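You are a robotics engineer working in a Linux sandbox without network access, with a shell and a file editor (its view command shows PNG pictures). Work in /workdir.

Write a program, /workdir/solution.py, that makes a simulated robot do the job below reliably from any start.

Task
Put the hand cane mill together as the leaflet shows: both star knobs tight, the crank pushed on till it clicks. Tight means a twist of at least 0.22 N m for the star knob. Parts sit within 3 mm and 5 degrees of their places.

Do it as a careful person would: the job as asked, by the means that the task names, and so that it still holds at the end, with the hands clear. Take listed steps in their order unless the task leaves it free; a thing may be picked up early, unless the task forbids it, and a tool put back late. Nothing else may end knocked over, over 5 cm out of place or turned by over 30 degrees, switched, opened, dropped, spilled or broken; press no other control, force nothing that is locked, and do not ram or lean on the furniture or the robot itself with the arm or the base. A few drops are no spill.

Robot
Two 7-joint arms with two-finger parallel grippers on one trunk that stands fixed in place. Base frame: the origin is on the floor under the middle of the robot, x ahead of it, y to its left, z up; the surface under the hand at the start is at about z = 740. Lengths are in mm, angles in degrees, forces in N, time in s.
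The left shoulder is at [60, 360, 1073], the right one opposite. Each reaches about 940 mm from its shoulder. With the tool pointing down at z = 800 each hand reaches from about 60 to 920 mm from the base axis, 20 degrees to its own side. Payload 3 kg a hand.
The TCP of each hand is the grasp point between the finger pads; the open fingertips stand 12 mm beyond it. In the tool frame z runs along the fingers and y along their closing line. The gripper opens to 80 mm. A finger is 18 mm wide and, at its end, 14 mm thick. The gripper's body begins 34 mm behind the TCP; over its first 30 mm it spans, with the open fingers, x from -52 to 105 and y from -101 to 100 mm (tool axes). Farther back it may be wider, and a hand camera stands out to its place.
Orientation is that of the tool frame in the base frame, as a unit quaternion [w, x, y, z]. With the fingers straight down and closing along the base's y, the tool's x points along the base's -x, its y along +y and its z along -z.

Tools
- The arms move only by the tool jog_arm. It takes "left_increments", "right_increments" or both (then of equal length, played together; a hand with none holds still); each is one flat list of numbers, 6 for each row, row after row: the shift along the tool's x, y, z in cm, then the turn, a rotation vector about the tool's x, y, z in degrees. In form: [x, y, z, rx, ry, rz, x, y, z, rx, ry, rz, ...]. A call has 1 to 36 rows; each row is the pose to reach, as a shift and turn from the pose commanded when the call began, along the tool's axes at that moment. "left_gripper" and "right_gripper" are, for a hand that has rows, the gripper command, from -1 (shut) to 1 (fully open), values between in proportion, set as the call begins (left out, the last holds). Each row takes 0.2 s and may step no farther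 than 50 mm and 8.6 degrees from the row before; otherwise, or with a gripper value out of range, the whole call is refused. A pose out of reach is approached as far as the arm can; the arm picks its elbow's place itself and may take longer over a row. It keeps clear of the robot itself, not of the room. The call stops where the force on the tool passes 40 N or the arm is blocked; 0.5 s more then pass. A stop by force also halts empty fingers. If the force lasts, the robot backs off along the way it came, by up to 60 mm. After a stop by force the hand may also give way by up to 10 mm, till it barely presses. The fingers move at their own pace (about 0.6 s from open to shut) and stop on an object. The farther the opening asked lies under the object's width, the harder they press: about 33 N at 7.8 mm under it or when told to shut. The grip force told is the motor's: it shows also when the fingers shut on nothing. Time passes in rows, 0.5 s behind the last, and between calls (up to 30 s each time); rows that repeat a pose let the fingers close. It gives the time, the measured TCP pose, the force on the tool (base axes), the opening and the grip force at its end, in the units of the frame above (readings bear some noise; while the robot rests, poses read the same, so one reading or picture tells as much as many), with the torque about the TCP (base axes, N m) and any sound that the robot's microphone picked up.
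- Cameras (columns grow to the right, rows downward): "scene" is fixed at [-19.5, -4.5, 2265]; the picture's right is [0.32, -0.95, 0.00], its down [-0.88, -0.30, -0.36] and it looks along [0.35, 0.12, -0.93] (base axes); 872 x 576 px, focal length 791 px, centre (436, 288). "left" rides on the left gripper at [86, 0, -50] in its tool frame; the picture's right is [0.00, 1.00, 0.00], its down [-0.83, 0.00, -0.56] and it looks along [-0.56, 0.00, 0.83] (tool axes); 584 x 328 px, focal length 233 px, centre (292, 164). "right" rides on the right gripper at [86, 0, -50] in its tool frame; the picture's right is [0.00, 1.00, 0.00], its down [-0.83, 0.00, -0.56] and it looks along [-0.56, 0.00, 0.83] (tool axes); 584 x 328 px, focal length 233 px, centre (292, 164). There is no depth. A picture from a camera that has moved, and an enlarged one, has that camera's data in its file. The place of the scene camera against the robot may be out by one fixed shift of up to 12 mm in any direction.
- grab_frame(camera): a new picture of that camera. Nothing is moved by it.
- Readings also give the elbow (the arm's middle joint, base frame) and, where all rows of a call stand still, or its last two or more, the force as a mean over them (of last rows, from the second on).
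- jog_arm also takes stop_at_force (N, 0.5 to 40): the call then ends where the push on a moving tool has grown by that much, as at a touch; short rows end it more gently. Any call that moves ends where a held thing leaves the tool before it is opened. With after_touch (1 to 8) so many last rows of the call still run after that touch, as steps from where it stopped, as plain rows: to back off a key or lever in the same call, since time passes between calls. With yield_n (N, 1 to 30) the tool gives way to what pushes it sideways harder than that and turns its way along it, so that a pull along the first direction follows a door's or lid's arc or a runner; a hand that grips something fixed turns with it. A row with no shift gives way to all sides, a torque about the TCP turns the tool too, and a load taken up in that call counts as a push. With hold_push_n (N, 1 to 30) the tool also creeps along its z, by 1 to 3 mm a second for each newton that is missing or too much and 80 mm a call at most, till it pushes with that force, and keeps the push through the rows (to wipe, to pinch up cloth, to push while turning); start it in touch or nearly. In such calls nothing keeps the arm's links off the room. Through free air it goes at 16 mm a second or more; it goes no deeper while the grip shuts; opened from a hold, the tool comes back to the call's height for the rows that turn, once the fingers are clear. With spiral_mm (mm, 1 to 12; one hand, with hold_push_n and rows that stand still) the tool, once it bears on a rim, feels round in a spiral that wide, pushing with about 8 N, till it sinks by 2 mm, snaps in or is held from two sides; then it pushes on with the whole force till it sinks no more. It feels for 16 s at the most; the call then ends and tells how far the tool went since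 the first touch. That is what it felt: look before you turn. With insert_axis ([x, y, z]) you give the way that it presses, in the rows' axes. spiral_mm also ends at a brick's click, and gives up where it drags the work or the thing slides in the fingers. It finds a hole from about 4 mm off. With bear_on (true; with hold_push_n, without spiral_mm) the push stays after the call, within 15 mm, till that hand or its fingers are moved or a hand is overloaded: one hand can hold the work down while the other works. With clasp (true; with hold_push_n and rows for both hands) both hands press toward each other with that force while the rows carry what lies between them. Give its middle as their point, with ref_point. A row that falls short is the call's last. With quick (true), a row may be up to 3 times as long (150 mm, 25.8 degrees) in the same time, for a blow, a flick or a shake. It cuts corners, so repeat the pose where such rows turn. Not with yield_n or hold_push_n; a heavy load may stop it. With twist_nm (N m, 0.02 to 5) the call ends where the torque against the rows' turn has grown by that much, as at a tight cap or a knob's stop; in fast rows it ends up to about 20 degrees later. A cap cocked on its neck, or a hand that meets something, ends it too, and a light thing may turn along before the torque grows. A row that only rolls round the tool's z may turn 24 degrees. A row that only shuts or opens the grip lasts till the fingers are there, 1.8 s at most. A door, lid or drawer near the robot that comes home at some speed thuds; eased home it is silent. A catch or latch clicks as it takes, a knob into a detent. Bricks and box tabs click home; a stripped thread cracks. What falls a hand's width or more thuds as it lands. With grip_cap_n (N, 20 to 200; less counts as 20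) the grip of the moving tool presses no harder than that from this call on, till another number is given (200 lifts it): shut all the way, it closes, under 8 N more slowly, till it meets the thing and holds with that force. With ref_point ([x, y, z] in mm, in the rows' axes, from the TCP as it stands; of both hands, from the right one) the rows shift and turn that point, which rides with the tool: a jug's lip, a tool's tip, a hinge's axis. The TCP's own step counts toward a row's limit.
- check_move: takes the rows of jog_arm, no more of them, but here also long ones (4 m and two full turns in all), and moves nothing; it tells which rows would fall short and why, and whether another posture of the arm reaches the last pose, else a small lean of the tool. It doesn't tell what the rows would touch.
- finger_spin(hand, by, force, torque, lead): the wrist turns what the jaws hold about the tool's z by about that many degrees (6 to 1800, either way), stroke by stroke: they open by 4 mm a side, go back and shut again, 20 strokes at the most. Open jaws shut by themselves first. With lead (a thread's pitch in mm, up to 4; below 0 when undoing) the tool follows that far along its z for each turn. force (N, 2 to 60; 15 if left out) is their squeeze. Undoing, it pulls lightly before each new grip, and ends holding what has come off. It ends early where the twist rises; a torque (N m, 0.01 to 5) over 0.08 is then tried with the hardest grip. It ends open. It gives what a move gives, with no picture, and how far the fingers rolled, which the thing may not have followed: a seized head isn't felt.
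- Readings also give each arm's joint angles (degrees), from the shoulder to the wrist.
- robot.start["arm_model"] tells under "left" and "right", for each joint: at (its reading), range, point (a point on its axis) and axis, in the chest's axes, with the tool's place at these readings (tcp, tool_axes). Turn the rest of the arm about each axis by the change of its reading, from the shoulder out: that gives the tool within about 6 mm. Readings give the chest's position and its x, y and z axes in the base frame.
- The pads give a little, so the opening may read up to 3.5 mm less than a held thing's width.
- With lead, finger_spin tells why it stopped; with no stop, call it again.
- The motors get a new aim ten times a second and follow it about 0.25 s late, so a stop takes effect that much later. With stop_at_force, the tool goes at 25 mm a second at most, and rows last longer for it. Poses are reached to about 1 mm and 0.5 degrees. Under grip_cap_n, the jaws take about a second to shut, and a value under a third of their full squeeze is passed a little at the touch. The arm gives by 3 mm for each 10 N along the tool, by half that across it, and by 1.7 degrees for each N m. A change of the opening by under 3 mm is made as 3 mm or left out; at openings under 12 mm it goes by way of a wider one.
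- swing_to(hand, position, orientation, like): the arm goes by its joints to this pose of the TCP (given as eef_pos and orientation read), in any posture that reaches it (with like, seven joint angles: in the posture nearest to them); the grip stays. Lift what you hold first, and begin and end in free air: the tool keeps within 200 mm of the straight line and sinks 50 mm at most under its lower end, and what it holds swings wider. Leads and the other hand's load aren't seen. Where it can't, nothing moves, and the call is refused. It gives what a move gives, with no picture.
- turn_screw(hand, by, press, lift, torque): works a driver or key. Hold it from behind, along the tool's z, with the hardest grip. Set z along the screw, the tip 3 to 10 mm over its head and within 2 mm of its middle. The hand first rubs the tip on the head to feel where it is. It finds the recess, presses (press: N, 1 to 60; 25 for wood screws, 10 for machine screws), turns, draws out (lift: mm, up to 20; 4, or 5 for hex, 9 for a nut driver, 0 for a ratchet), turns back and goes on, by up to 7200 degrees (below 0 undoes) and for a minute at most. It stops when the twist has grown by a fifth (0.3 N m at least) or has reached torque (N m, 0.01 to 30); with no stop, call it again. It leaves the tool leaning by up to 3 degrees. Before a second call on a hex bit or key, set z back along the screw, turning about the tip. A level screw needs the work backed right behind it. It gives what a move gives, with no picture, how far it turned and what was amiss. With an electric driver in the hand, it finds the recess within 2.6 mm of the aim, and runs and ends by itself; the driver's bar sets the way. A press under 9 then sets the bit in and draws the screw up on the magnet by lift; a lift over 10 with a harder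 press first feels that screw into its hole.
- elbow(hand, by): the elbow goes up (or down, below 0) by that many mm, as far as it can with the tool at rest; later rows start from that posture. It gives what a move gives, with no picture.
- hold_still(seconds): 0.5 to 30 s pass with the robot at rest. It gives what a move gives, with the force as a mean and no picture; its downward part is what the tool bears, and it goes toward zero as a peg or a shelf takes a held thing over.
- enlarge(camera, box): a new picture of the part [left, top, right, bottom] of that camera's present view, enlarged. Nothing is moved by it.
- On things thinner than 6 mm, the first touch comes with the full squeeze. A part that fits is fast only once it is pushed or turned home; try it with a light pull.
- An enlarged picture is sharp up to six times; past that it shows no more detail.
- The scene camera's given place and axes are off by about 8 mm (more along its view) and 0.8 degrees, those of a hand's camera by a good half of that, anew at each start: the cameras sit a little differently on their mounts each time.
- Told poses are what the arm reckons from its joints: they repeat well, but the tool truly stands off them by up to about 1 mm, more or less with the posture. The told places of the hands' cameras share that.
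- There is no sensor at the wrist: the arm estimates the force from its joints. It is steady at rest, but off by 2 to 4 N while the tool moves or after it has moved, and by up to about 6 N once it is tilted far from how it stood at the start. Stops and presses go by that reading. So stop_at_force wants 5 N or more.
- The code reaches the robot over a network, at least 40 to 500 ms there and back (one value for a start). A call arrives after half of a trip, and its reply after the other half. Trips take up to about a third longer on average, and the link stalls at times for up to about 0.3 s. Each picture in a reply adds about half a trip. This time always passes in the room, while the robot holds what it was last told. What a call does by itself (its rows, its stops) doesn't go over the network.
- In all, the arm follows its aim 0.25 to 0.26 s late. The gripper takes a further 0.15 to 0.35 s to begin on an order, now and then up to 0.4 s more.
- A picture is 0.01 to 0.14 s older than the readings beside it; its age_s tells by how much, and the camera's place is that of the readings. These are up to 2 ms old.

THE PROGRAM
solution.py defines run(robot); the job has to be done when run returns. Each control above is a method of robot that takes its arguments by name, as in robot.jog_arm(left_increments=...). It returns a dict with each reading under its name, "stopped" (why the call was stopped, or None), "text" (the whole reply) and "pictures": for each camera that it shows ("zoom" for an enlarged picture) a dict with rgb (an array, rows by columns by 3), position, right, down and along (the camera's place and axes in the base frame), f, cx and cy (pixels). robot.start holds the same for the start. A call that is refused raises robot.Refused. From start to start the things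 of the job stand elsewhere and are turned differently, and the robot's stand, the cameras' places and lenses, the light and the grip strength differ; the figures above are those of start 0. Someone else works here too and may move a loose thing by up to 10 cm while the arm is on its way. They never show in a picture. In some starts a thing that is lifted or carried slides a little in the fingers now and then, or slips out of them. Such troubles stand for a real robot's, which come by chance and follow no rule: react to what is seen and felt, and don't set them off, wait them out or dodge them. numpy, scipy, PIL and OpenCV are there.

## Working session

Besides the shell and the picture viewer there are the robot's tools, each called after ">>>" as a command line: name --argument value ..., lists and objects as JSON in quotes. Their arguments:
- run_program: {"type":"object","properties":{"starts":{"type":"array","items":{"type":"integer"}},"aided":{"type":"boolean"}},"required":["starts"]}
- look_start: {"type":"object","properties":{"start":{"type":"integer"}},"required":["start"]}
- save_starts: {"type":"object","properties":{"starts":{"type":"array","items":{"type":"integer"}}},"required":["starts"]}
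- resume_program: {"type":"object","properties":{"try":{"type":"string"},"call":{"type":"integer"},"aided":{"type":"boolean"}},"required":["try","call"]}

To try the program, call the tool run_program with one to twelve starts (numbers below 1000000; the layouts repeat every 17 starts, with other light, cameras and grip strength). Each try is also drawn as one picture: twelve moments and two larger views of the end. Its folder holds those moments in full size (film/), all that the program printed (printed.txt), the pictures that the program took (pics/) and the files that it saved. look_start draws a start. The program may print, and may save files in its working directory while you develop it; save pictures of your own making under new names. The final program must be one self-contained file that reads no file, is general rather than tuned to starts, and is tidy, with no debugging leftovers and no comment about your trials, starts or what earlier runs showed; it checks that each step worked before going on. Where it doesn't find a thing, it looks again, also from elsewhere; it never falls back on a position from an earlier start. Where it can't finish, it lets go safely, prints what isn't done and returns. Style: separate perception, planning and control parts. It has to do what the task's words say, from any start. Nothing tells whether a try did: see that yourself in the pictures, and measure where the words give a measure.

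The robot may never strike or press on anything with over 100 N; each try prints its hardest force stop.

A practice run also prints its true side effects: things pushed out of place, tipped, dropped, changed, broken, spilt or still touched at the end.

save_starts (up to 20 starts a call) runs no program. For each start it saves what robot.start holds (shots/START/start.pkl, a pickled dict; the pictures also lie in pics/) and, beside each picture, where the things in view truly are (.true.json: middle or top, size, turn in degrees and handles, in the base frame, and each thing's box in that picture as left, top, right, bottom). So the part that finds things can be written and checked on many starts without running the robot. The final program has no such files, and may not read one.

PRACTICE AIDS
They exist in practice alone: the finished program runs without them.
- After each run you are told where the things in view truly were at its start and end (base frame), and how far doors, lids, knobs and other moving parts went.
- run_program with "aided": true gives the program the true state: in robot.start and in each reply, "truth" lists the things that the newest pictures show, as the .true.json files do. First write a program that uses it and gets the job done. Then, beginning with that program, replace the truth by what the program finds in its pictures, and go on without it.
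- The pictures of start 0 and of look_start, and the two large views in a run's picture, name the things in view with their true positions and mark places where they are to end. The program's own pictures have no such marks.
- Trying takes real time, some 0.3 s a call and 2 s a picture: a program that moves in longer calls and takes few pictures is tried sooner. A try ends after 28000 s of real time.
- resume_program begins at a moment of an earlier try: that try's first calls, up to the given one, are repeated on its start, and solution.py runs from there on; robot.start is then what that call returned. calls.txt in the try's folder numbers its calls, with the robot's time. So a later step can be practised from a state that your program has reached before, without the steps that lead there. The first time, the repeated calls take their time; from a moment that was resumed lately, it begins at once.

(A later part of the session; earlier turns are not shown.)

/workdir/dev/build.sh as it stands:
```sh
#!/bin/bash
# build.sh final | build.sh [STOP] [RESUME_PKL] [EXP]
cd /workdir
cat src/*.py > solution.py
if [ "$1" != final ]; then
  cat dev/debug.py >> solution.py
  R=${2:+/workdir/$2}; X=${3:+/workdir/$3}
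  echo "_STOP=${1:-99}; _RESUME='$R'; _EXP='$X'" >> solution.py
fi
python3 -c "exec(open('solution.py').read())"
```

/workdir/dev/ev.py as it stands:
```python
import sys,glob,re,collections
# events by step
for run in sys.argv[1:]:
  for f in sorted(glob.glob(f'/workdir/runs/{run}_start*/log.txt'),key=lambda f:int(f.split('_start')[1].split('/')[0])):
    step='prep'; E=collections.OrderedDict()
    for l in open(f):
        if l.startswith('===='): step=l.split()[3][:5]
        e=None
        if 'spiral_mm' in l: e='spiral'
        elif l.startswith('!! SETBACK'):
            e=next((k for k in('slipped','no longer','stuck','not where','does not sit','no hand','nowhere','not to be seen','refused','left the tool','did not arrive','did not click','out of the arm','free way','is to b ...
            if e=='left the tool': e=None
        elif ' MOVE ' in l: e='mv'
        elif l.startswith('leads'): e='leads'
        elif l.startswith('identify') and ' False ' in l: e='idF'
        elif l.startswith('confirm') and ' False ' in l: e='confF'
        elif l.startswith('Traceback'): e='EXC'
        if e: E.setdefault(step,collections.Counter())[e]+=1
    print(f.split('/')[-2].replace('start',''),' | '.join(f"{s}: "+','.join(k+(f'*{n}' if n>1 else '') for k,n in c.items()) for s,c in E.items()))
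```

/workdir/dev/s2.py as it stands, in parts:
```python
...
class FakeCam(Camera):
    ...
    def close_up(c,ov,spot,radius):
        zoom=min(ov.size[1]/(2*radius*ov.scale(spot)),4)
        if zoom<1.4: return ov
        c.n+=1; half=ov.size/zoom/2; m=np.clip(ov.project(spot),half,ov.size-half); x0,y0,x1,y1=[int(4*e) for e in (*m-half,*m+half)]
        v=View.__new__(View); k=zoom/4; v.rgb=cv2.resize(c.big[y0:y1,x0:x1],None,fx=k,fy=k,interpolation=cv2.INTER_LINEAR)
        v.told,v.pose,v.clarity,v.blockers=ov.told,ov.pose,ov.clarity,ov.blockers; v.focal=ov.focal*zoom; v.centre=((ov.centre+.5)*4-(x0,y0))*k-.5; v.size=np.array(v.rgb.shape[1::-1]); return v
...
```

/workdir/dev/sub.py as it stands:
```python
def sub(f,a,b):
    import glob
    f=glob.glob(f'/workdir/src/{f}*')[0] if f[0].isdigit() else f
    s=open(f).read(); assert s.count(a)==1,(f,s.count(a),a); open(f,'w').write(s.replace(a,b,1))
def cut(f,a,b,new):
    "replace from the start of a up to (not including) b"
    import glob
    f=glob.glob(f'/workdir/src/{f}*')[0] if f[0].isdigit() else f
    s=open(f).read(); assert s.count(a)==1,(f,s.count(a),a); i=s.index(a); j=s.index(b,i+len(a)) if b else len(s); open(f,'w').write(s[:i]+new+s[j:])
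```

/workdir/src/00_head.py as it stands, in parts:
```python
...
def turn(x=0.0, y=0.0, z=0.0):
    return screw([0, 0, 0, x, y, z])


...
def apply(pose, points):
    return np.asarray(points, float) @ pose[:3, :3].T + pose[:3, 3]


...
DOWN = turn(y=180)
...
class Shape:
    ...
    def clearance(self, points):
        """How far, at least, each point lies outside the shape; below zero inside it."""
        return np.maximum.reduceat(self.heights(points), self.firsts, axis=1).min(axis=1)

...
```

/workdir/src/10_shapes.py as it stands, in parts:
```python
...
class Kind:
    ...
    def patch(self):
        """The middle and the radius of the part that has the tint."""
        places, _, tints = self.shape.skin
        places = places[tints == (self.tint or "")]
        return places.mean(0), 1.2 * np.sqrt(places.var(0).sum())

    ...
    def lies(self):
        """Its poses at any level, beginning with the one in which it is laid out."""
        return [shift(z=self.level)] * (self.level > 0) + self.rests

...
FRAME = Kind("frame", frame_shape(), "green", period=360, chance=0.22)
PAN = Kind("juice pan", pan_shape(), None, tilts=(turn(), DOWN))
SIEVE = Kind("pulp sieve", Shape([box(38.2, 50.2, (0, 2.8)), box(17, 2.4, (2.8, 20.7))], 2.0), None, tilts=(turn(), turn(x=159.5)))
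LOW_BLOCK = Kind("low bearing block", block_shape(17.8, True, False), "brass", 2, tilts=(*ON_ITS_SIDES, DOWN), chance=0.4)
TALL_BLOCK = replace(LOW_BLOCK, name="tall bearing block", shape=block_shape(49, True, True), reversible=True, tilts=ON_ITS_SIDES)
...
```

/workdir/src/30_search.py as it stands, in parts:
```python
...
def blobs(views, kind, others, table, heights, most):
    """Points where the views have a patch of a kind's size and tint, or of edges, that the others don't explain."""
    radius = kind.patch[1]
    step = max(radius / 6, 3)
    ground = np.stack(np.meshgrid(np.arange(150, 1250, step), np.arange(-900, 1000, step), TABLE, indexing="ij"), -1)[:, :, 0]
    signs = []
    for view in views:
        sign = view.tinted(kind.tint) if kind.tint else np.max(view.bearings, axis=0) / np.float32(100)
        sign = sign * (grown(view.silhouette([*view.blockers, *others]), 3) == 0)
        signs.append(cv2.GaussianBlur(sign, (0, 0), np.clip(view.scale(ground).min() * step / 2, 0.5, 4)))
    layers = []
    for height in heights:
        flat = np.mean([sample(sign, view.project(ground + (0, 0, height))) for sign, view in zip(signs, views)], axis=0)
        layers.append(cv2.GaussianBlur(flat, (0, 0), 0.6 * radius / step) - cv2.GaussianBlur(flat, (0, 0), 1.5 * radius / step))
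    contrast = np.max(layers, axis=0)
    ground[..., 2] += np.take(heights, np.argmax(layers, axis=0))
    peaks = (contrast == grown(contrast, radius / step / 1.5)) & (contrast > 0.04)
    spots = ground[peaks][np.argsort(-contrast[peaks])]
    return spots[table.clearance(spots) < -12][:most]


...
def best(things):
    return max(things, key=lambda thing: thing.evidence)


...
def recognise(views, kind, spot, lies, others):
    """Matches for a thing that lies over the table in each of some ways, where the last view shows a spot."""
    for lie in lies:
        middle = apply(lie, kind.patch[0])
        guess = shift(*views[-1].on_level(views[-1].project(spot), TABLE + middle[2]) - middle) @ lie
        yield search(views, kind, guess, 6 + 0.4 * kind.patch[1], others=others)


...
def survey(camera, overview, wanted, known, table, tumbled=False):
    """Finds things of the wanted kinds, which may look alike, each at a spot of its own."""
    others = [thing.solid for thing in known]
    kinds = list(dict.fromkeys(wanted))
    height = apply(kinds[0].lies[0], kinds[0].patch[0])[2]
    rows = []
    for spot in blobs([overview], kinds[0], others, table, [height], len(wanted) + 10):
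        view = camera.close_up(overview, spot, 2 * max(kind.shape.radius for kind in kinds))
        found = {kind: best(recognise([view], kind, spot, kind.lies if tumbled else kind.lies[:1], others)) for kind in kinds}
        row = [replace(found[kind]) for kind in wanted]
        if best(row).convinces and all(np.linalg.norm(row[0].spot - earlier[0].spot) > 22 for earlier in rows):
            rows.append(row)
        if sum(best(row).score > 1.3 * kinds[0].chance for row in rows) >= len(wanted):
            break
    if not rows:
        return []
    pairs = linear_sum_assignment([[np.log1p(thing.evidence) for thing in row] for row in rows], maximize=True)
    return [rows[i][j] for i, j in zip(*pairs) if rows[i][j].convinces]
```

View /workdir/view/a.jpg

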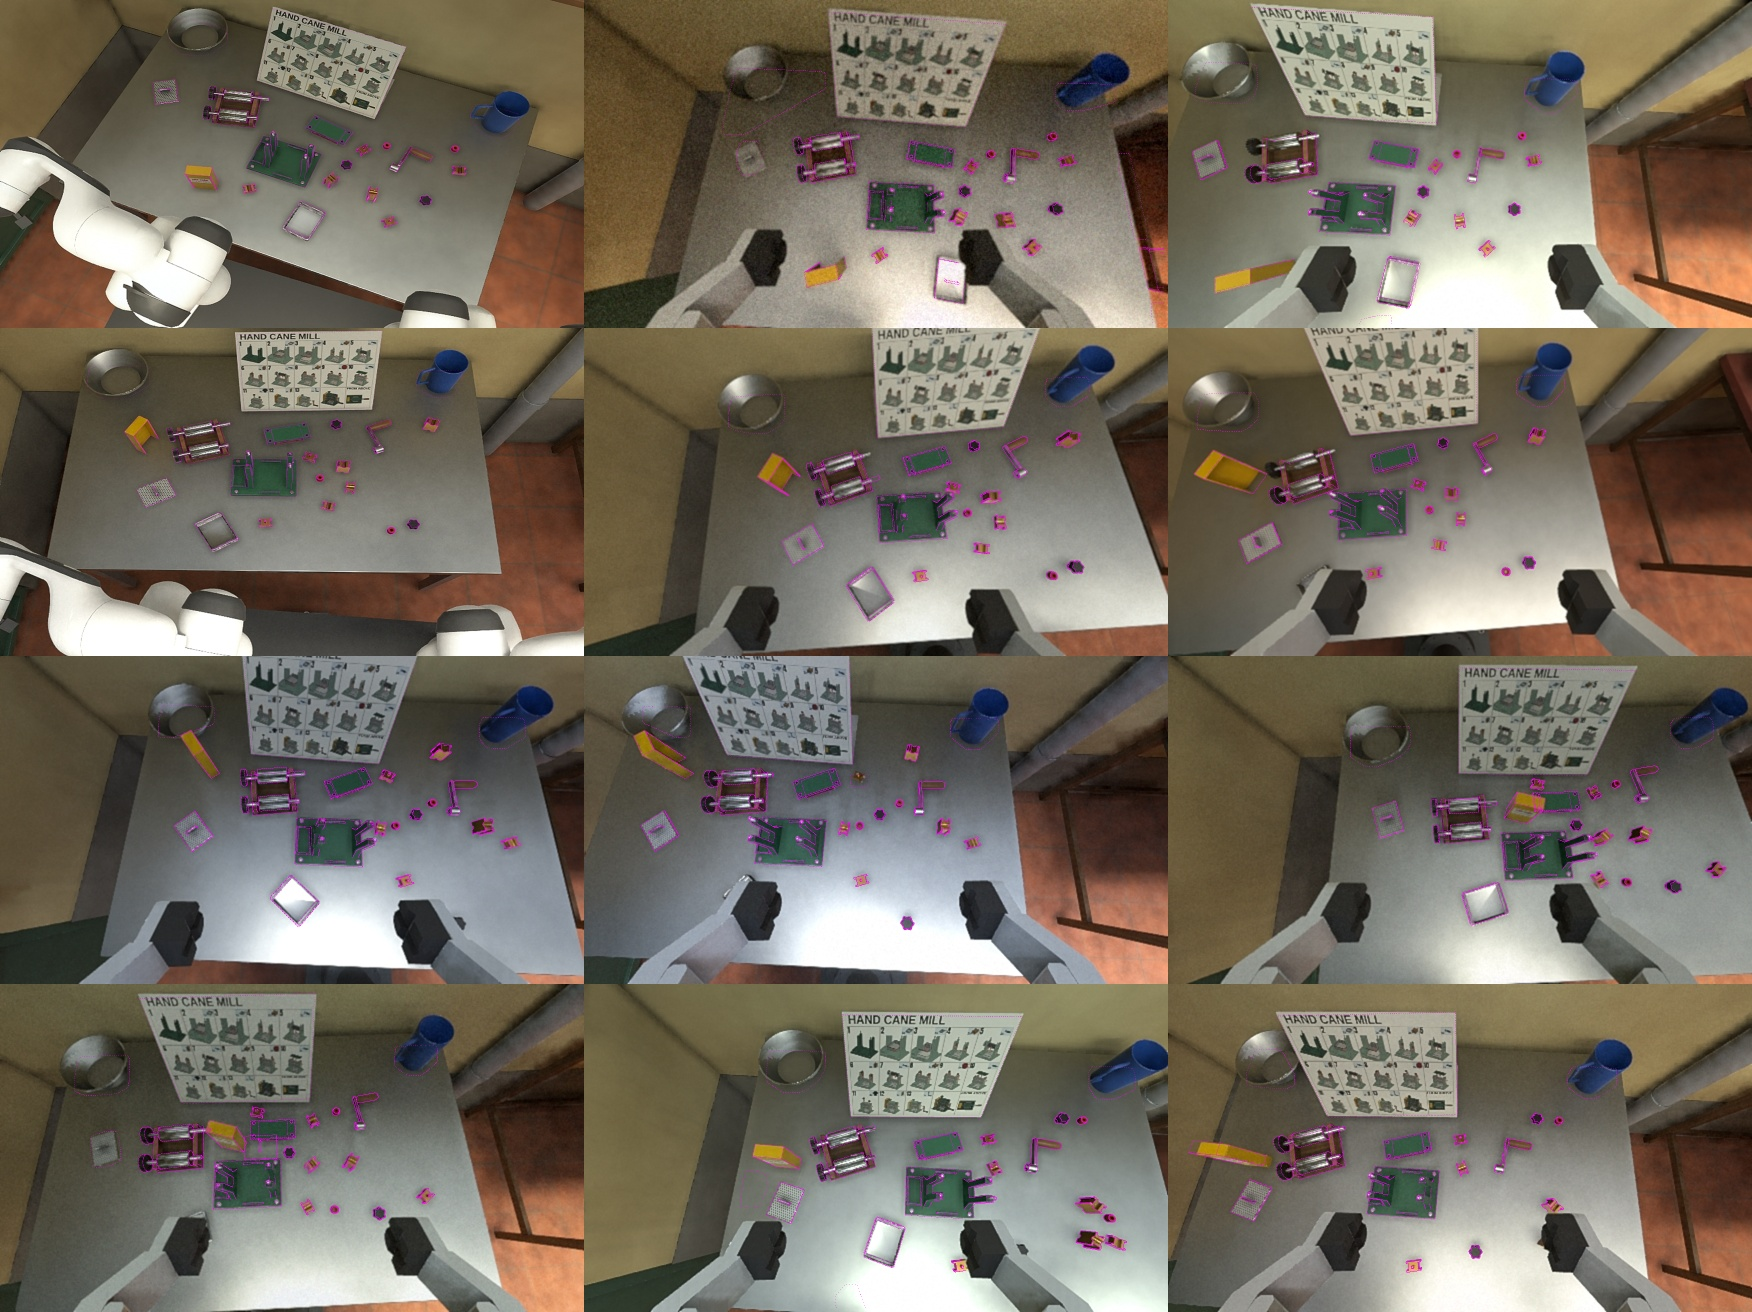

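```bash
cd /workdir && cat > dev/t.py <<'E'
from sub import *
sub('30','spots[table.clearance(spots) < -12]','spots[table.clearance(spots) < -min(0.7 * radius, 45)]')
cut('30','    height = apply(kinds[0].lies[0]','    if not rows:','''    first, rows = kinds[0], []
    height, spacing = apply(first.lies[0], first.patch[0])[2], max(first.patch[1], 22)
    for spot in blobs([overview], first, others, table, [height], len(wanted) + 10):
        view = camera.close_up(overview, spot, 2 * max(kind.shape.radius for kind in kinds))
        found = {kind: best(recognise([view], kind, spot, kind.lies if tumbled else kind.lies[:1], others)) for kind in kinds}
        row = [replace(found[kind]) for kind in wanted]
        rivals = [other for other in rows if np.linalg.norm(best(row).spot - best(other).spot) < spacing]
        if best(row).convinces and all(best(row).evidence > best(other).evidence for other in rivals):
            rows = [other for other in rows if other not in rivals] + [row]
        if first.tint and sum(best(row).score > 1.3 * first.chance for row in rows) >= len(wanted):
            break
''')
E
dev/py dev/t.py; dev/py dev/s2.py 035_18 036_0 036_22 036_25 036_19 036_24 036_30 | sed "s/'//g; s/table.*//"
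```

```text
035_18 left missing [low be] [pulp s 0.30 [275 -359 0] 31] err 4.8 zooms 29 10s 
035_18 right missing [] [] err 2.0 zooms 28 9s 
036_0 scene missing [] [gear c 0.52 [-2 1 1] -179] err 3.5 zooms 31 14s 
036_0 left missing [] [] err 3.9 zooms 26 10s 
036_0 right missing [long r, low be] [gear c 0.89 [0 -2 1] -180, pinned 0.47 [1 -1 -0] 1] err 3.8 zooms 37 14s 
036_22 scene missing [] [] err 3.0 zooms 27 12s 
036_22 left missing [] [long r 0.44 [-76 -29 -0] -1, short  0.37 [83 31 -0] -2] err 4.4 zooms 29 11s 
036_22 right missing [long r, juice ] [gear c 0.75 [1 3 1] -179, pinned 0.43 [1 1 -0] -1] err 4.0 zooms 46 18s 
036_25 scene missing [] [tall b 0.44 [-1 1 0] 1] err 5.0 zooms 24 10s 
036_25 left missing [rubber, tall b] [] err 3.1 zooms 37 11s 
036_25 right missing [pinned] [gear c 0.75 [0 9 1] 0] err 5.5 zooms 32 10s 
036_19 left missing [star k] [long r 0.39 [7 -1 -0] 1] err 3.7 zooms 38 12s 
036_19 right missing [pinned, juice ] [low be 0.47 [2 -1 -0] 1] err 5.0 zooms 31 11s 
036_24 left missing [] [] err 4.4 zooms 32 12s 
036_24 right missing [juice ] [pinned 0.46 [3 -2 -0] 0, pulp s 0.34 [5 -486 0] 73] err 5.9 zooms 36 12s 
036_30 left missing [star k] [] err 4.7 zooms 40 12s 
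036_30 right missing [rubber, low be, tall b, juice ] [gear c 0.42 [6 22 1] -179, long r 0.25 [3 -2 -0] -0] err 3.1 zooms 43 16s 
```

```bash
cd /workdir && grep -h "^inspect pulp" runs/02[457]_start*/log.txt | awk '{printf "%s ", $4}'; cat > dev/t.py <<'E'
from sub import *
sub('10','tilts=(turn(), DOWN))','tilts=(turn(), DOWN), chance=0.35)')
sub('10','''2.0), None, tilts=(turn(), turn(x=159.5)))''','''2.0), None,
             tilts=(turn(), turn(x=159.5)), chance=0.35)''')
E
dev/py dev/t.py; bash dev/build.sh
```

```text
0.37 0.64 0.66 0.62 0.61 0.58 0.62 0.05 0.69 0.10 0.57 0.61 0.54 0.60 0.53 0.67 0.48 0.56 0.52 0.61 0.60 0.69 0.06 0.66 0.66 0.55 0.66 0.52 0.68 0.68 0.61 0.53 0.60 
```

>>> run_program --starts '[18,19,23,24,30,17,20,22,25]' --aided true

```text
start 18: the program ran to its end; ended at 1717 s after 798 calls; force stops 0; side effects: none; picture: runs/037_start18/film.png
truly, at the start (base frame, mm): juice pan middle [342.0, 282.0, 752.0], turned 118.0 degrees; pulp sieve middle [375.0, 444.0, 750.0], turned 60.0 degrees; low bearing block middle [634.0, -34.0, 749.0], turned -81.0 degrees; tall bearing block middle [492.0, -130.0, 764.0], turned 108.0 degrees; pinned bearing block middle [411.0, 114.0, 755.0], turned -169.0 degrees; rubber buffer middle [546.0, -139.0, 748.0], turned 92.0 degrees; low bearing block middle [507.0, -20.0, 749.0], turned -120.0 degrees; tall bearing block middle [608.0, -118.0, 764.0], turned -156.0 degrees; pinned bearing block middle [506.0, -353.0, 755.0], turned 80.0 degrees; rubber buffer middle [821.0, -197.0, 748.0], turned -139.0 degrees; short roller middle [532.0, 328.0, 776.0], turned -4.0 degrees; long roller middle [615.0, 309.0, 776.0], turned -4.0 degrees; bridge plate middle [688.0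, 80.0, 759.0], turned -88.0 degrees; gear cover middle [722.0, 432.0, 811.0], turned -164.0 degrees; star knob middle [427.0, -407.0, 754.0], turned -103.0 degrees; star knob middle [701.0, -171.0, 754.0], turned -49.0 degrees
truly, at the end (base frame, mm): juice pan middle [527.0, 80.0, 762.0], turned 91.0 degrees; pulp sieve middle [528.0, 79.0, 772.0], turned 91.0 degrees; tall bearing block middle [529.0, 23.0, 836.0], turned -89.0 degrees; pinned bearing block middle [526.0, 140.0, 876.0], turned 91.0 degrees; pinned bearing block middle [529.0, 23.0, 876.0], turned 91.0 degrees; rubber buffer middle [526.0, 140.0, 887.0], turned -18.0 degrees; short roller middle [527.0, 91.0, 812.0], turned 1.0 degrees; long roller middle [527.0, 80.0, 861.0], turned -179.0 degrees; bridge plate middle [528.0, 81.0, 901.0], turned -89.0 degrees; gear cover middle [526.0, 174.0, 821.0], turned -89.0 degrees; star knob middle [548.0, 140.0, 920.0], turned -79.0 degrees; star knob middle [507.0, 23.0, 920.0], turned -18.0 degrees; crank middle [530.0, -44.0, 817.0], turned 132.0 degrees
The mill is put together.
filled 17 cpu 111 wall 1421 rss 190

start 19: the program ran to its end; ended at 2065 s after 829 calls; force stops 0; side effects: none; picture: runs/037_start19/film.png
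truly, at the start (base frame, mm): juice pan middle [449.0, 291.0, 752.0], turned -43.0 degrees; pulp sieve middle [651.0, 596.0, 750.0], turned -52.0 degrees; low bearing block middle [603.0, -355.0, 749.0], turned 16.0 degrees; tall bearing block middle [651.0, -267.0, 764.0], turned 83.0 degrees; pinned bearing block middle [822.0, -10.0, 755.0], turned -27.0 degrees; rubber buffer middle [659.0, -16.0, 748.0], turned -142.0 degrees; low bearing block middle [650.0, 30.0, 749.0], turned -103.0 degrees; tall bearing block middle [898.0, -185.0, 764.0], turned 166.0 degrees; pinned bearing block middle [498.0, -24.0, 755.0], turned -165.0 degrees; rubber buffer middle [730.0, -140.0, 748.0], turned 179.0 degrees; short roller middle [726.0, 360.0, 776.0], turned 4.0 degrees; long roller middle [811.0, 354.0, 776.0], turned 4.0 degrees; bridge plate middle [796.0, 120.0, 759.0], turned -70.0 degrees; gear cover middle [861.0, 562.0, 811.0], turned -56.0 degrees; star knob middle [690.0, -78.0, 754.0], turned -124.0 degrees; star knob middle [385.0, -149.0, 754.0], turned 118.0 degrees
truly, at the end (base frame, mm): juice pan middle [614.0, 168.0, 762.0], turned -93.0 degrees; pulp sieve middle [615.0, 167.0, 772.0], turned -93.0 degrees; tall bearing block middle [611.0, 112.0, 836.0], turned 87.0 degrees; rubber buffer middle [617.0, 228.0, 887.0], turned -81.0 degrees; short roller middle [614.0, 181.0, 812.0], turned -3.0 degrees; long roller middle [614.0, 168.0, 861.0], turned 177.0 degrees; bridge plate middle [613.0, 169.0, 901.0], turned -93.0 degrees; gear cover middle [619.0, 262.0, 821.0], turned -93.0 degrees; star knob middle [590.0, 113.0, 920.0], turned -144.0 degrees; star knob middle [638.0, 227.0, 920.0], turned 160.0 degrees; crank middle [607.0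, 44.0, 817.0], turned 177.0 degrees
The mill is put together.
filled 17 cpu 109 wall 1634 rss 179

start 23: the program ran to its end; ended at 1669 s after 713 calls; force stops 0; side effects: none; picture: runs/037_start23/film.png
truly, at the start (base frame, mm): juice pan middle [428.0, 331.0, 752.0], turned -37.0 degrees; pulp sieve middle [447.0, 506.0, 750.0], turned 90.0 degrees; low bearing block middle [827.0, -97.0, 749.0], turned 106.0 degrees; tall bearing block middle [427.0, -37.0, 764.0], turned -62.0 degrees; pinned bearing block middle [768.0, 117.0, 755.0], turned -87.0 degrees; rubber buffer middle [556.0, -152.0, 748.0], turned -41.0 degrees; low bearing block middle [570.0, -97.0, 749.0], turned 168.0 degrees; tall bearing block middle [630.0, -334.0, 764.0], turned -154.0 degrees; pinned bearing block middle [437.0, -228.0, 755.0], turned 79.0 degrees; rubber buffer middle [565.0, -383.0, 748.0], turned -62.0 degrees; short roller middle [661.0, 290.0, 776.0], turned -9.0 degrees; long roller middle [741.0, 263.0, 776.0], turned -9.0 degrees; bridge plate middle [758.0, 4.0, 759.0], turned -85.0 degrees; gear cover middle [717.0, 554.0, 811.0], turned 118.0 degrees; star knob middle [692.0, -75.0, 754.0], turned -152.0 degrees; star knob middle [674.0, -186.0, 754.0], turned 6.0 degrees
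truly, at the end (base frame, mm): juice pan middle [593.0, 47.0, 762.0], turned -85.0 degrees; pulp sieve middle [591.0, 46.0, 772.0], turned 95.0 degrees; pinned bearing block middle [588.0, 109.0, 876.0], turned -85.0 degrees; long roller middle [593.0, 48.0, 861.0], turned -175.0 degrees; bridge plate middle [594.0, 50.0, 901.0], turned -85.0 degrees; gear cover middle [585.0, 142.0, 821.0], turned -86.0 degrees; star knob middle [609.0, 110.0, 920.0], turned -15.0 degrees; star knob middle [577.0, -9.0, 920.0], turned 50.0 degrees; crank middle [604.0, -76.0, 817.0], turned 5.0 degrees
The mill is put together.
filled 17 cpu 86 wall 1397 rss 176

start 24: the program ran to its end; ended at 2097 s after 915 calls; force stops 0; side effects: none; picture: runs/037_start24/film.png
truly, at the start (base frame, mm): juice pan middle [439.0, 226.0, 752.0], turned 17.0 degrees; pulp sieve middle [685.0, 520.0, 750.0], turned -71.0 degrees; low bearing block middle [505.0, -106.0, 749.0], turned 118.0 degrees; tall bearing block middle [634.0, -236.0, 764.0], turned 61.0 degrees; pinned bearing block middle [535.0, -452.0, 755.0], turned -138.0 degrees; rubber buffer middle [803.0, -204.0, 748.0], turned 17.0 degrees; low bearing block middle [773.0, -128.0, 749.0], turned -68.0 degrees; tall bearing block middle [625.0, -120.0, 764.0], turned -142.0 degrees; pinned bearing block middle [800.0, 49.0, 755.0], turned 168.0 degrees; rubber buffer middle [498.0, -183.0, 748.0], turned -122.0 degrees; short roller middle [639.0, 290.0, 776.0], turned 6.0 degrees; long roller middle [724.0, 285.0, 776.0], turned 6.0 degrees; bridge plate middle [739.0, -3.0, 759.0], turned -88.0 degrees; gear cover middle [697.0, 119.0, 811.0], turned -14.0 degrees; star knob middle [664.0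, -53.0, 754.0], turned -121.0 degrees; star knob middle [487.0, -307.0, 754.0], turned 146.0 degrees
truly, at the end (base frame, mm): juice pan middle [578.0, 51.0, 762.0], turned 92.0 degrees; pulp sieve middle [579.0, 50.0, 772.0], turned -88.0 degrees; tall bearing block middle [580.0, -6.0, 836.0], turned 92.0 degrees; pinned bearing block middle [574.0, 110.0, 876.0], turned -88.0 degrees; rubber buffer middle [574.0, 109.0, 887.0], turned -60.0 degrees; short roller middle [577.0, 62.0, 812.0], turned 2.0 degrees; long roller middle [577.0, 50.0, 861.0], turned 3.0 degrees; bridge plate middle [578.0, 51.0, 901.0], turned -88.0 degrees; gear cover middle [574.0, 143.0, 821.0], turned -88.0 degrees; star knob middle [596.0, 110.0, 920.0], turned 163.0 degrees; star knob middle [558.0, -8.0, 920.0], turned 106.0 degrees; crank middle [582.0, -75.0, 817.0], turned -178.0 degrees
The mill is put together.
filled 17 cpu 110 wall 1661 rss 190

start 30: the program ran to its end; ended at 2139 s after 860 calls; force stops 0; side effects: none; picture: runs/037_start30/film.png
truly, at the start (base frame, mm): juice pan middle [414.0, 269.0, 752.0], turned -110.0 degrees; pulp sieve middle [524.0, 557.0, 750.0], turned -109.0 degrees; low bearing block middle [407.0, -380.0, 749.0], turned 155.0 degrees; tall bearing block middle [508.0, -319.0, 764.0], turned 133.0 degrees; pinned bearing block middle [710.0, -60.0, 755.0], turned -171.0 degrees; rubber buffer middle [773.0, -371.0, 748.0], turned -1.0 degrees; low bearing block middle [619.0, -66.0, 749.0], turned -69.0 degrees; tall bearing block middle [416.0, -295.0, 764.0], turned -125.0 degrees; pinned bearing block middle [352.0, 65.0, 755.0], turned -173.0 degrees; rubber buffer middle [472.0, -380.0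, 748.0], turned -83.0 degrees; short roller middle [627.0, 377.0, 776.0], turned 17.0 degrees; long roller middle [711.0, 389.0, 776.0], turned 17.0 degrees; bridge plate middle [688.0, 101.0, 759.0], turned -78.0 degrees; gear cover middle [642.0, 560.0, 811.0], turned -5.0 degrees; star knob middle [389.0, -102.0, 754.0], turned -178.0 degrees; star knob middle [775.0, -299.0, 754.0], turned -74.0 degrees
truly, at the end (base frame, mm): juice pan middle [550.0, 86.0, 762.0], turned -94.0 degrees; pulp sieve middle [551.0, 86.0, 772.0], turned -93.0 degrees; pinned bearing block middle [553.0, 146.0, 876.0], turned -94.0 degrees; long roller middle [549.0, 86.0, 861.0], turned 177.0 degrees; bridge plate middle [550.0, 87.0, 901.0], turned -94.0 degrees; gear cover middle [555.0, 179.0, 821.0], turned -94.0 degrees; star knob middle [524.0, 31.0, 920.0], turned 163.0 degrees; star knob middle [574.0, 144.0, 920.0], turned 31.0 degrees; crank middle [541.0, -38.0, 817.0], turned -2.0 degrees
The mill is put together.
filled 17 cpu 130 wall 1659 rss 178

start 17: the program ran to its end; ended at 1536 s after 582 calls; force stops 0; side effects: none; picture: runs/037_start17/film.png
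truly, at the start (base frame, mm): juice pan middle [355.0, 92.0, 752.0], turned -100.0 degrees; pulp sieve middle [699.0, 691.0, 750.0], turned 119.0 degrees; low bearing block middle [416.0, 286.0, 749.0], turned -148.0 degrees; tall bearing block middle [520.0, 62.0, 764.0], turned -121.0 degrees; pinned bearing block middle [437.0, -145.0, 755.0], turned -140.0 degrees; rubber buffer middle [770.0, -267.0, 748.0], turned 6.0 degrees; low bearing block middle [690.0, -298.0, 749.0], turned 11.0 degrees; tall bearing block middle [511.0, -70.0, 764.0], turned -82.0 degrees; pinned bearing block middle [672.0, 2.0, 755.0], turned -128.0 degrees; rubber buffer middle [711.0, -63.0, 748.0], turned -178.0 degrees; short roller middle [658.0, 440.0, 776.0], turned 11.0 degrees; long roller middle [743.0, 443.0, 776.0], turned 11.0 degrees; bridge plate middle [709.0, 127.0, 759.0], turned -102.0 degrees; gear cover middle [389.0, 418.0, 811.0], turned 13.0 degrees; star knob middle [542.0, -226.0, 754.0], turned 87.0 degrees; star knob middle [594.0, 35.0, 754.0], turned -92.0 degrees
truly, at the end (base frame, mm): juice pan middle [550.0, 203.0, 762.0], turned -93.0 degrees; pulp sieve middle [551.0, 203.0, 772.0], turned 87.0 degrees; tall bearing block middle [547.0, 146.0, 836.0], turned 87.0 degrees; pinned bearing block middle [547.0, 146.0, 876.0], turned -93.0 degrees; short roller middle [550.0, 214.0, 812.0], turned -3.0 degrees; long roller middle [550.0, 203.0, 861.0], turned 177.0 degrees; bridge plate middle [551.0, 204.0, 901.0], turned -93.0 degrees; gear cover middle [555.0, 296.0, 821.0], turned -93.0 degrees; star knob middle [574.0, 261.0, 920.0], turned 153.0 degrees; star knob middle [526.0, 147.0, 920.0], turned -142.0 degrees; crank middle [543.0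, 79.0, 817.0], turned -3.0 degrees
The mill is put together.
filled 17 cpu 90 wall 1334 rss 211

start 20: the program ran to its end; ended at 1422 s after 594 calls; force stops 0; side effects: none; picture: runs/037_start20/film.png
truly, at the start (base frame, mm): juice pan middle [408.0, 289.0, 752.0], turned 3.0 degrees; pulp sieve middle [606.0, 702.0, 750.0], turned -82.0 degrees; low bearing block middle [453.0, -258.0, 749.0], turned 125.0 degrees; tall bearing block middle [732.0, -252.0, 764.0], turned 23.0 degrees; pinned bearing block middle [561.0, 38.0, 755.0], turned -115.0 degrees; rubber buffer middle [581.0, -163.0, 748.0], turned 174.0 degrees; low bearing block middle [351.0, 24.0, 749.0], turned -108.0 degrees; tall bearing block middle [520.0, -68.0, 764.0], turned -108.0 degrees; pinned bearing block middle [458.0, 160.0, 755.0], turned 131.0 degrees; rubber buffer middle [802.0, 2.0, 748.0], turned -73.0 degrees; short roller middle [611.0, 478.0, 776.0], turned -28.0 degrees; long roller middle [679.0, 428.0, 776.0], turned -28.0 degrees; bridge plate middle [703.0, 83.0, 759.0], turned -75.0 degrees; gear cover middle [833.0, 609.0, 811.0], turned 28.0 degrees; star knob middle [622.0, 98.0, 754.0], turned -5.0 degrees; star knob middle [424.0, -144.0, 754.0], turned 83.0 degrees
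truly, at the end (base frame, mm): juice pan middle [586.0, 233.0, 762.0], turned -90.0 degrees; pulp sieve middle [586.0, 232.0, 772.0], turned -91.0 degrees; pinned bearing block middle [586.0, 292.0, 876.0], turned 90.0 degrees; tall bearing block middle [586.0, 292.0, 836.0], turned -90.0 degrees; rubber buffer middle [586.0, 291.0, 887.0], turned -85.0 degrees; short roller middle [586.0, 244.0, 812.0], turned 0.0 degrees; long roller middle [586.0, 232.0, 861.0], turned 180.0 degrees; bridge plate middle [586.0, 233.0, 901.0], turned -90.0 degrees; gear cover middle [586.0, 326.0, 821.0], turned -90.0 degrees; star knob middle [565.0, 176.0, 920.0], turned -22.0 degrees; star knob middle [608.0, 292.0, 920.0], turned 165.0 degrees; crank middle [586.0, 108.0, 817.0], turned 177.0 degrees
The mill is put together.
filled 17 cpu 91 wall 1267 rss 211

start 22: the program ran to its end; ended at 1496 s after 611 calls; force stops 0; side effects: none; picture: runs/037_start22/film.png
truly, at the start (base frame, mm): juice pan middle [407.0, 314.0, 752.0], turned 125.0 degrees; pulp sieve middle [537.0, 515.0, 750.0], turned 32.0 degrees; low bearing block middle [528.0, -3.0, 749.0], turned -8.0 degrees; tall bearing block middle [675.0, -38.0, 764.0], turned 178.0 degrees; pinned bearing block middle [710.0, 65.0, 755.0], turned 165.0 degrees; rubber buffer middle [631.0, 29.0, 748.0], turned 145.0 degrees; low bearing block middle [604.0, -65.0, 749.0], turned 88.0 degrees; tall bearing block middle [867.0, -307.0, 764.0], turned 164.0 degrees; pinned bearing block middle [452.0, 177.0, 755.0], turned 9.0 degrees; rubber buffer middle [456.0, -191.0, 748.0], turned -116.0 degrees; short roller middle [694.0, 396.0, 776.0], turned 21.0 degrees; long roller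 middle [777.0, 413.0, 776.0], turned 21.0 degrees; bridge plate middle [794.0, 143.0, 759.0], turned -73.0 degrees; gear cover middle [721.0, 572.0, 811.0], turned -115.0 degrees; star knob middle [844.0, -8.0, 754.0], turned 26.0 degrees; star knob middle [480.0, -253.0, 754.0], turned -118.0 degrees
truly, at the end (base frame, mm): juice pan middle [622.0, 180.0, 762.0], turned 95.0 degrees; pulp sieve middle [624.0, 179.0, 772.0], turned -85.0 degrees; tall bearing block middle [627.0, 121.0, 836.0], turned 94.0 degrees; pinned bearing block middle [618.0, 238.0, 876.0], turned -86.0 degrees; tall bearing block middle [618.0, 238.0, 836.0], turned 94.0 degrees; rubber buffer middle [618.0, 238.0, 887.0], turned -23.0 degrees; short roller middle [621.0, 192.0, 812.0], turned 4.0 degrees; long roller middle [622.0, 179.0, 861.0], turned -176.0 degrees; bridge plate middle [622.0, 179.0, 901.0], turned -86.0 degrees; gear cover middle [616.0, 271.0, 821.0], turned -86.0 degrees; star knob middle [639.0, 239.0, 920.0], turned -76.0 degrees; star knob middle [605.0, 120.0, 920.0], turned -133.0 degrees; crank middle [631.0, 54.0, 817.0], turned -176.0 degrees
The mill is put together.
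filled 17 cpu 91 wall 1296 rss 205

start 25: the program ran to its end; ended at 1212 s after 531 calls; force stops 0; side effects: none; picture: runs/037_start25/film.png
truly, at the start (base frame, mm): juice pan middle [526.0, 415.0, 752.0], turned 153.0 degrees; pulp sieve middle [606.0, 627.0, 750.0], turned -25.0 degrees; low bearing block middle [618.0, -42.0, 749.0], turned -173.0 degrees; tall bearing block middle [752.0, 224.0, 764.0], turned 156.0 degrees; pinned bearing block middle [503.0, 51.0, 755.0], turned -136.0 degrees; rubber buffer middle [596.0, -122.0, 748.0], turned -9.0 degrees; low bearing block middle [648.0, 38.0, 749.0], turned 19.0 degrees; tall bearing block middle [391.0, -95.0, 764.0], turned 46.0 degrees; pinned bearing block middle [435.0, 277.0, 755.0], turned -105.0 degrees; rubber buffer middle [342.0, 7.0, 748.0], turned -42.0 degrees; short roller middle [651.0, 454.0, 776.0], turned 6.0 degrees; long roller middle [736.0, 450.0, 776.0], turned 6.0 degrees; bridge plate middle [759.0, 112.0, 759.0], turned -101.0 degrees; gear cover middle [791.0, 638.0, 811.0], turned 158.0 degrees; star knob middle [564.0, 88.0, 754.0], turned 168.0 degrees; star knob middle [703.0, -61.0, 754.0], turned 99.0 degrees
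truly, at the end (base frame, mm): juice pan middle [592.0, 194.0, 762.0], turned 92.0 degrees; pulp sieve middle [593.0, 194.0, 772.0], turned -88.0 degrees; pinned bearing block middle [591.0, 252.0, 876.0], turned -89.0 degrees; rubber buffer middle [591.0, 251.0, 887.0], turned 66.0 degrees; tall bearing block middle [594.0, 135.0, 836.0], turned 91.0 degrees; pinned bearing block middle [594.0, 136.0, 876.0], turned 91.0 degrees; short roller middle [592.0, 203.0, 812.0], turned 1.0 degrees; long roller middle [592.0, 192.0, 861.0], turned -179.0 degrees; bridge plate middle [592.0, 193.0, 901.0], turned -89.0 degrees; gear cover middle [590.0, 285.0, 821.0], turned -89.0 degrees; star knob middle [612.0, 252.0, 920.0], turned -137.0 degrees; star knob middle [572.0, 135.0, 920.0], turned 107.0 degrees; crank middle [596.0, 67.0, 817.0], turned 177.0 degrees
The mill is put together.
filled 17 cpu 69 wall 1083 rss 207
```

```bash
cd /workdir && rm -rf dev/src_v4 && cp -r src dev/src_v4 && bash dev/build.sh final && dev/py dev/ev.py 037 | cut -c1-900
```

```text
037_17 tall: mv | gear: mv,slipped | crank: slipped
037_18 juice: slipped,not where | low: mv | tall: slipped,not where | pinne: mv
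037_19 pulp: does not sit*2,no longer | low: mv | short: does not sit,refused | tall: mv | long: slipped,refused | pinne: mv,slipped | rubbe: mv | gear: mv | crank: refused
037_20 low: no longer | pinne: mv | rubbe: mv,spiral | gear: mv
037_22 pulp: slipped | short: mv,no hand,spiral | tall: mv | pinne: mv | star: mv
037_23 pulp: spiral | low: mv | tall: slipped*2,mv | rubbe: spiral | star: mv | crank: mv
037_24 pulp: mv | low: slipped | short: mv*2 | pinne: slipped,mv*2 | star: mv,spiral*2,stuck | crank: slipped,mv
037_25 pinne: mv | star: mv | gear: mv
037_30 pulp: mv | low: mv | short: mv,no hand*4 | star: refused | gear: slipped,mv
```

```bash
cd /workdir && cat dev/ctx.sh dev/lg.sh; grep -h "REFUSED" runs/037_start*/log.txt | cut -c1-200; W=170 dev/lg.sh 037_19 | sed -n '/STEP 1 /,/STEP 4 /p' | grep -v "^remeasure" | head -70
```

```text
#!/bin/bash
# ctx.sh 025_12 PATTERN BEFORE AFTER [N]: call lines round the first N matches
grep -m${5:-1} -B$3 -A$4 -- "$2" /workdir/runs/${1/_/_start}/log.txt | sed -E "s/ q \[[^]]*\]/${Q:+&}/; s/'stop_at_force'/sf/; s/'gripper'/g/; s/ jog_a//; s/, 'insert_axis': \[[^]]*\]//; s/'stopped': .stopped in //" | cut -c1-${W:-210}
#!/bin/bash
# lg.sh 011_10 [FROM_PATTERN] [all]  : log without (or with) call lines
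f=/workdir/runs/${1/_/_start}/log.txt
sed -n "/${2:-.}/,\$p" $f | grep -v '^  File\|^    \|^Traceback\|^<run_path\|^$' | if [ -n "$3" ]; then cat; else grep -v '^  [0-9].*\] $\|remeasure frame'; fi | sed "s/'stop_at_force'/sf/; s/'gripper'/g/; s/ jog_a//" | cut -c1-${W:-170}
  298 swing_to REFUSED it found no way there; nothing moved
  440 swing_to REFUSED it found no way there; nothing moved
  799 swing_to REFUSED it found no way there; nothing moved
  693 swing_to REFUSED it found no way there; nothing moved
==== STEP 1 pulp sieve call 98 t 177.2
PLAN pulp sieve left seat from [652 597] to [615 168 761] cost 2+0 w 4.8 lean 0
inspect pulp s  0.62 [0.4 -1.2 0.0 0.0 0.0 -0.4] truth-est [0.1 0.1 -0.4] tilt 0 <9>
held pulp s 0.59 [0.2 -0.1 1.9 0.2 2.8 0.8] truth-est [-0.4 -0.1 1.3] tilt 2 <10>
!! SETBACK the pulp sieve does not sit in the fingers as it should
held pulp s 0.64 [-2.6 0.2 2.4 -0.3 -1.6 -0.8] truth-est [-1.8 2.2 2.9] tilt 2 <11>
PLAN pulp sieve left seat from [651 596] to [615 168 761] cost 6+0 w 4.8 lean 0
inspect pulp s  0.15 [-1.2 14.9 0.0 -0.0 -0.0 -4.7] truth-est [57.0 17.0 -0.4] tilt 0 <12>
!! SETBACK the pulp sieve is no longer as it was
refresh left new pulp sieve [721 622 750] 0.50 up [-0.0 -0.0 1.0] truth-est [-2.2 1.4 -0.3] tilt 0
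identify pulp s [721 621 742] True pulp s 0.53 [719 623 750] up [-0.00 0.00 1.00] truth-est [-0.2 -0.0 -0.3] tilt 0 <13>
PLAN pulp sieve left seat from [719 623] to [615 168 761] cost 2+0 w 4.8 lean 0
inspect pulp s  0.52 [0.2 -2.9 0.0 0.0 0.0 0.2] truth-est [2.0 1.9 -0.3] tilt 0 <14>
held pulp s 0.58 [-1.3 -0.3 6.0 0.3 4.0 0.1] truth-est [0.0 1.0 2.1] tilt 4 <15>
!! SETBACK the pulp sieve does not sit in the fingers as it should
held pulp s 0.51 [0.2 -0.1 -0.1 0.2 0.0 -0.1] truth-est [0.2 0.9 2.2] tilt 4 <16>
PLAN pulp sieve left seat from [717 621] to [615 168 761] cost 6+0 w 4.8 lean 0
inspect pulp s  0.53 [-0.5 -2.4 0.0 0.0 0.0 0.1] truth-est [2.1 2.0 -0.3] tilt 0 <17>
held pulp s 0.60 [0.2 -0.0 0.4 0.0 -0.1 -0.0] truth-est [0.2 0.2 0.7] tilt 0 <18>
held pulp s 0.62 [0.2 -0.0 0.1 -0.0 -0.3 -0.0] truth-est [-0.2 -0.2 0.4] tilt 0 <19>
confirm pulp s True 0.67 vis 0.83 [0.4 -0.7 0.0 0.1 -0.0 -0.1] truth-est [-0.3 -0.9 0.4] tilt 0 <20>
==== STEP 2 low bearing block call 191 t 372.6
PLAN low bearing block right seat from [605 -354] to [611 111 793] cost 2+6 w 25 lean 0
inspect low be  0.60 [-1.6 -1.0 -0.0 -0.0 -0.0 0.1] truth-est [-0.6 0.7 0.1] tilt 0 <21>
held low be 0.70 [-0.7 0.0 0.0 0.0 0.3 0.1] truth-est [0.4 0.3 0.8] tilt 0 <22>
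held low be 0.70 [-0.3 -0.0 0.3 0.0 0.1 0.0] truth-est [-0.7 -0.1 0.9] tilt 1 <23>
confirm low be True 0.39 vis 0.15 [0.4 0.2 -0.0 0.0 0.0 -1.6] truth-est [0.0 0.7 0.8] tilt 0 <24>
PLAN low bearing block right MOVE from [652 30] to [570 -150 740] cost 3+3 w 38 lean 0
inspect low be  0.62 [-1.5 1.7 -0.0 -0.0 -0.0 0.2] truth-est [-0.3 0.8 0.1] tilt 0 <25>
held low be 0.71 [-0.6 0.1 0.1 0.1 -0.1 -0.3] truth-est [-0.2 0.1 0.5] tilt 0 <26>
PLAN low bearing block left seat from [570 -150] to [617 228 793] cost 2+6 w 25 lean 0
inspect low be  0.64 [0.5 -0.9 -0.0 -0.0 0.0 0.6] truth-est [-0.5 0.1 0.1] tilt 0 <27>
held low be 0.67 [-0.5 -0.1 0.1 -0.1 0.6 0.2] truth-est [0.4 -0.1 0.8] tilt 0 <28>
held low be 0.73 [-0.2 0.0 0.2 -0.1 0.2 0.1] truth-est [-0.5 0.1 0.5] tilt 1 <29>
confirm low be True 0.35 vis 0.24 [-0.5 0.5 0.0 -0.0 0.0 0.3] truth-est [0.5 -0.2 0.9] tilt 0 <30>
==== STEP 3 short roller call 267 t 530.5
identify short  [722 435 776] True short  0.43 [727 359 776] up [-0.00 -0.00 1.00] truth-est [-0.7 0.9 0.2] tilt 90 <31>
PLAN short roller left seat from [727 349] to [614 169 811] cost 2+0 w 43.6 lean 0
inspect short   0.46 [0.2 0.3 0.0 0.0 -0.0 -0.1] truth-est [-0.8 0.7 0.2] tilt 90 <32>
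held short  0.53 [0.1 -0.1 4.5 0.0 -2.9 0.2] truth-est [-0.3 1.0 -0.4] tilt 87 <33>
!! SETBACK the short roller does not sit in the fingers as it should
held short  0.52 [-0.0 0.0 -0.1 -0.0 0.0 -0.1] truth-est [-0.2 0.8 -0.4] tilt 87 <34>
  298 swing_to REFUSED it found no way there; nothing moved
!! SETBACK the left arm refused a move: it found no way there; nothing moved
PLAN short roller left seat from [728 350] to [614 169 811] cost 6+0 w 43.6 lean 0
inspect short   0.46 [-0.3 0.1 0.0 0.0 -0.0 0.4] truth-est [-0.5 0.6 0.2] tilt 90 <35>
held short  0.49 [-0.2 -0.0 -0.4 -0.0 0.0 -0.1] truth-est [0.3 1.2 -0.8] tilt 90 <36>
held short  0.41 [0.1 0.0 -0.2 -0.0 -0.1 -0.0] truth-est [-0.1 1.1 -0.4] tilt 90 <37>
confirm short  True 0.42 vis 0.87 [-0.4 0.7 -0.0 0.1 -0.0 0.1] truth-est [-0.2 1.3 0.8] tilt 90 <38>
==== STEP 4 tall bearing block call 321 t 653.4
```

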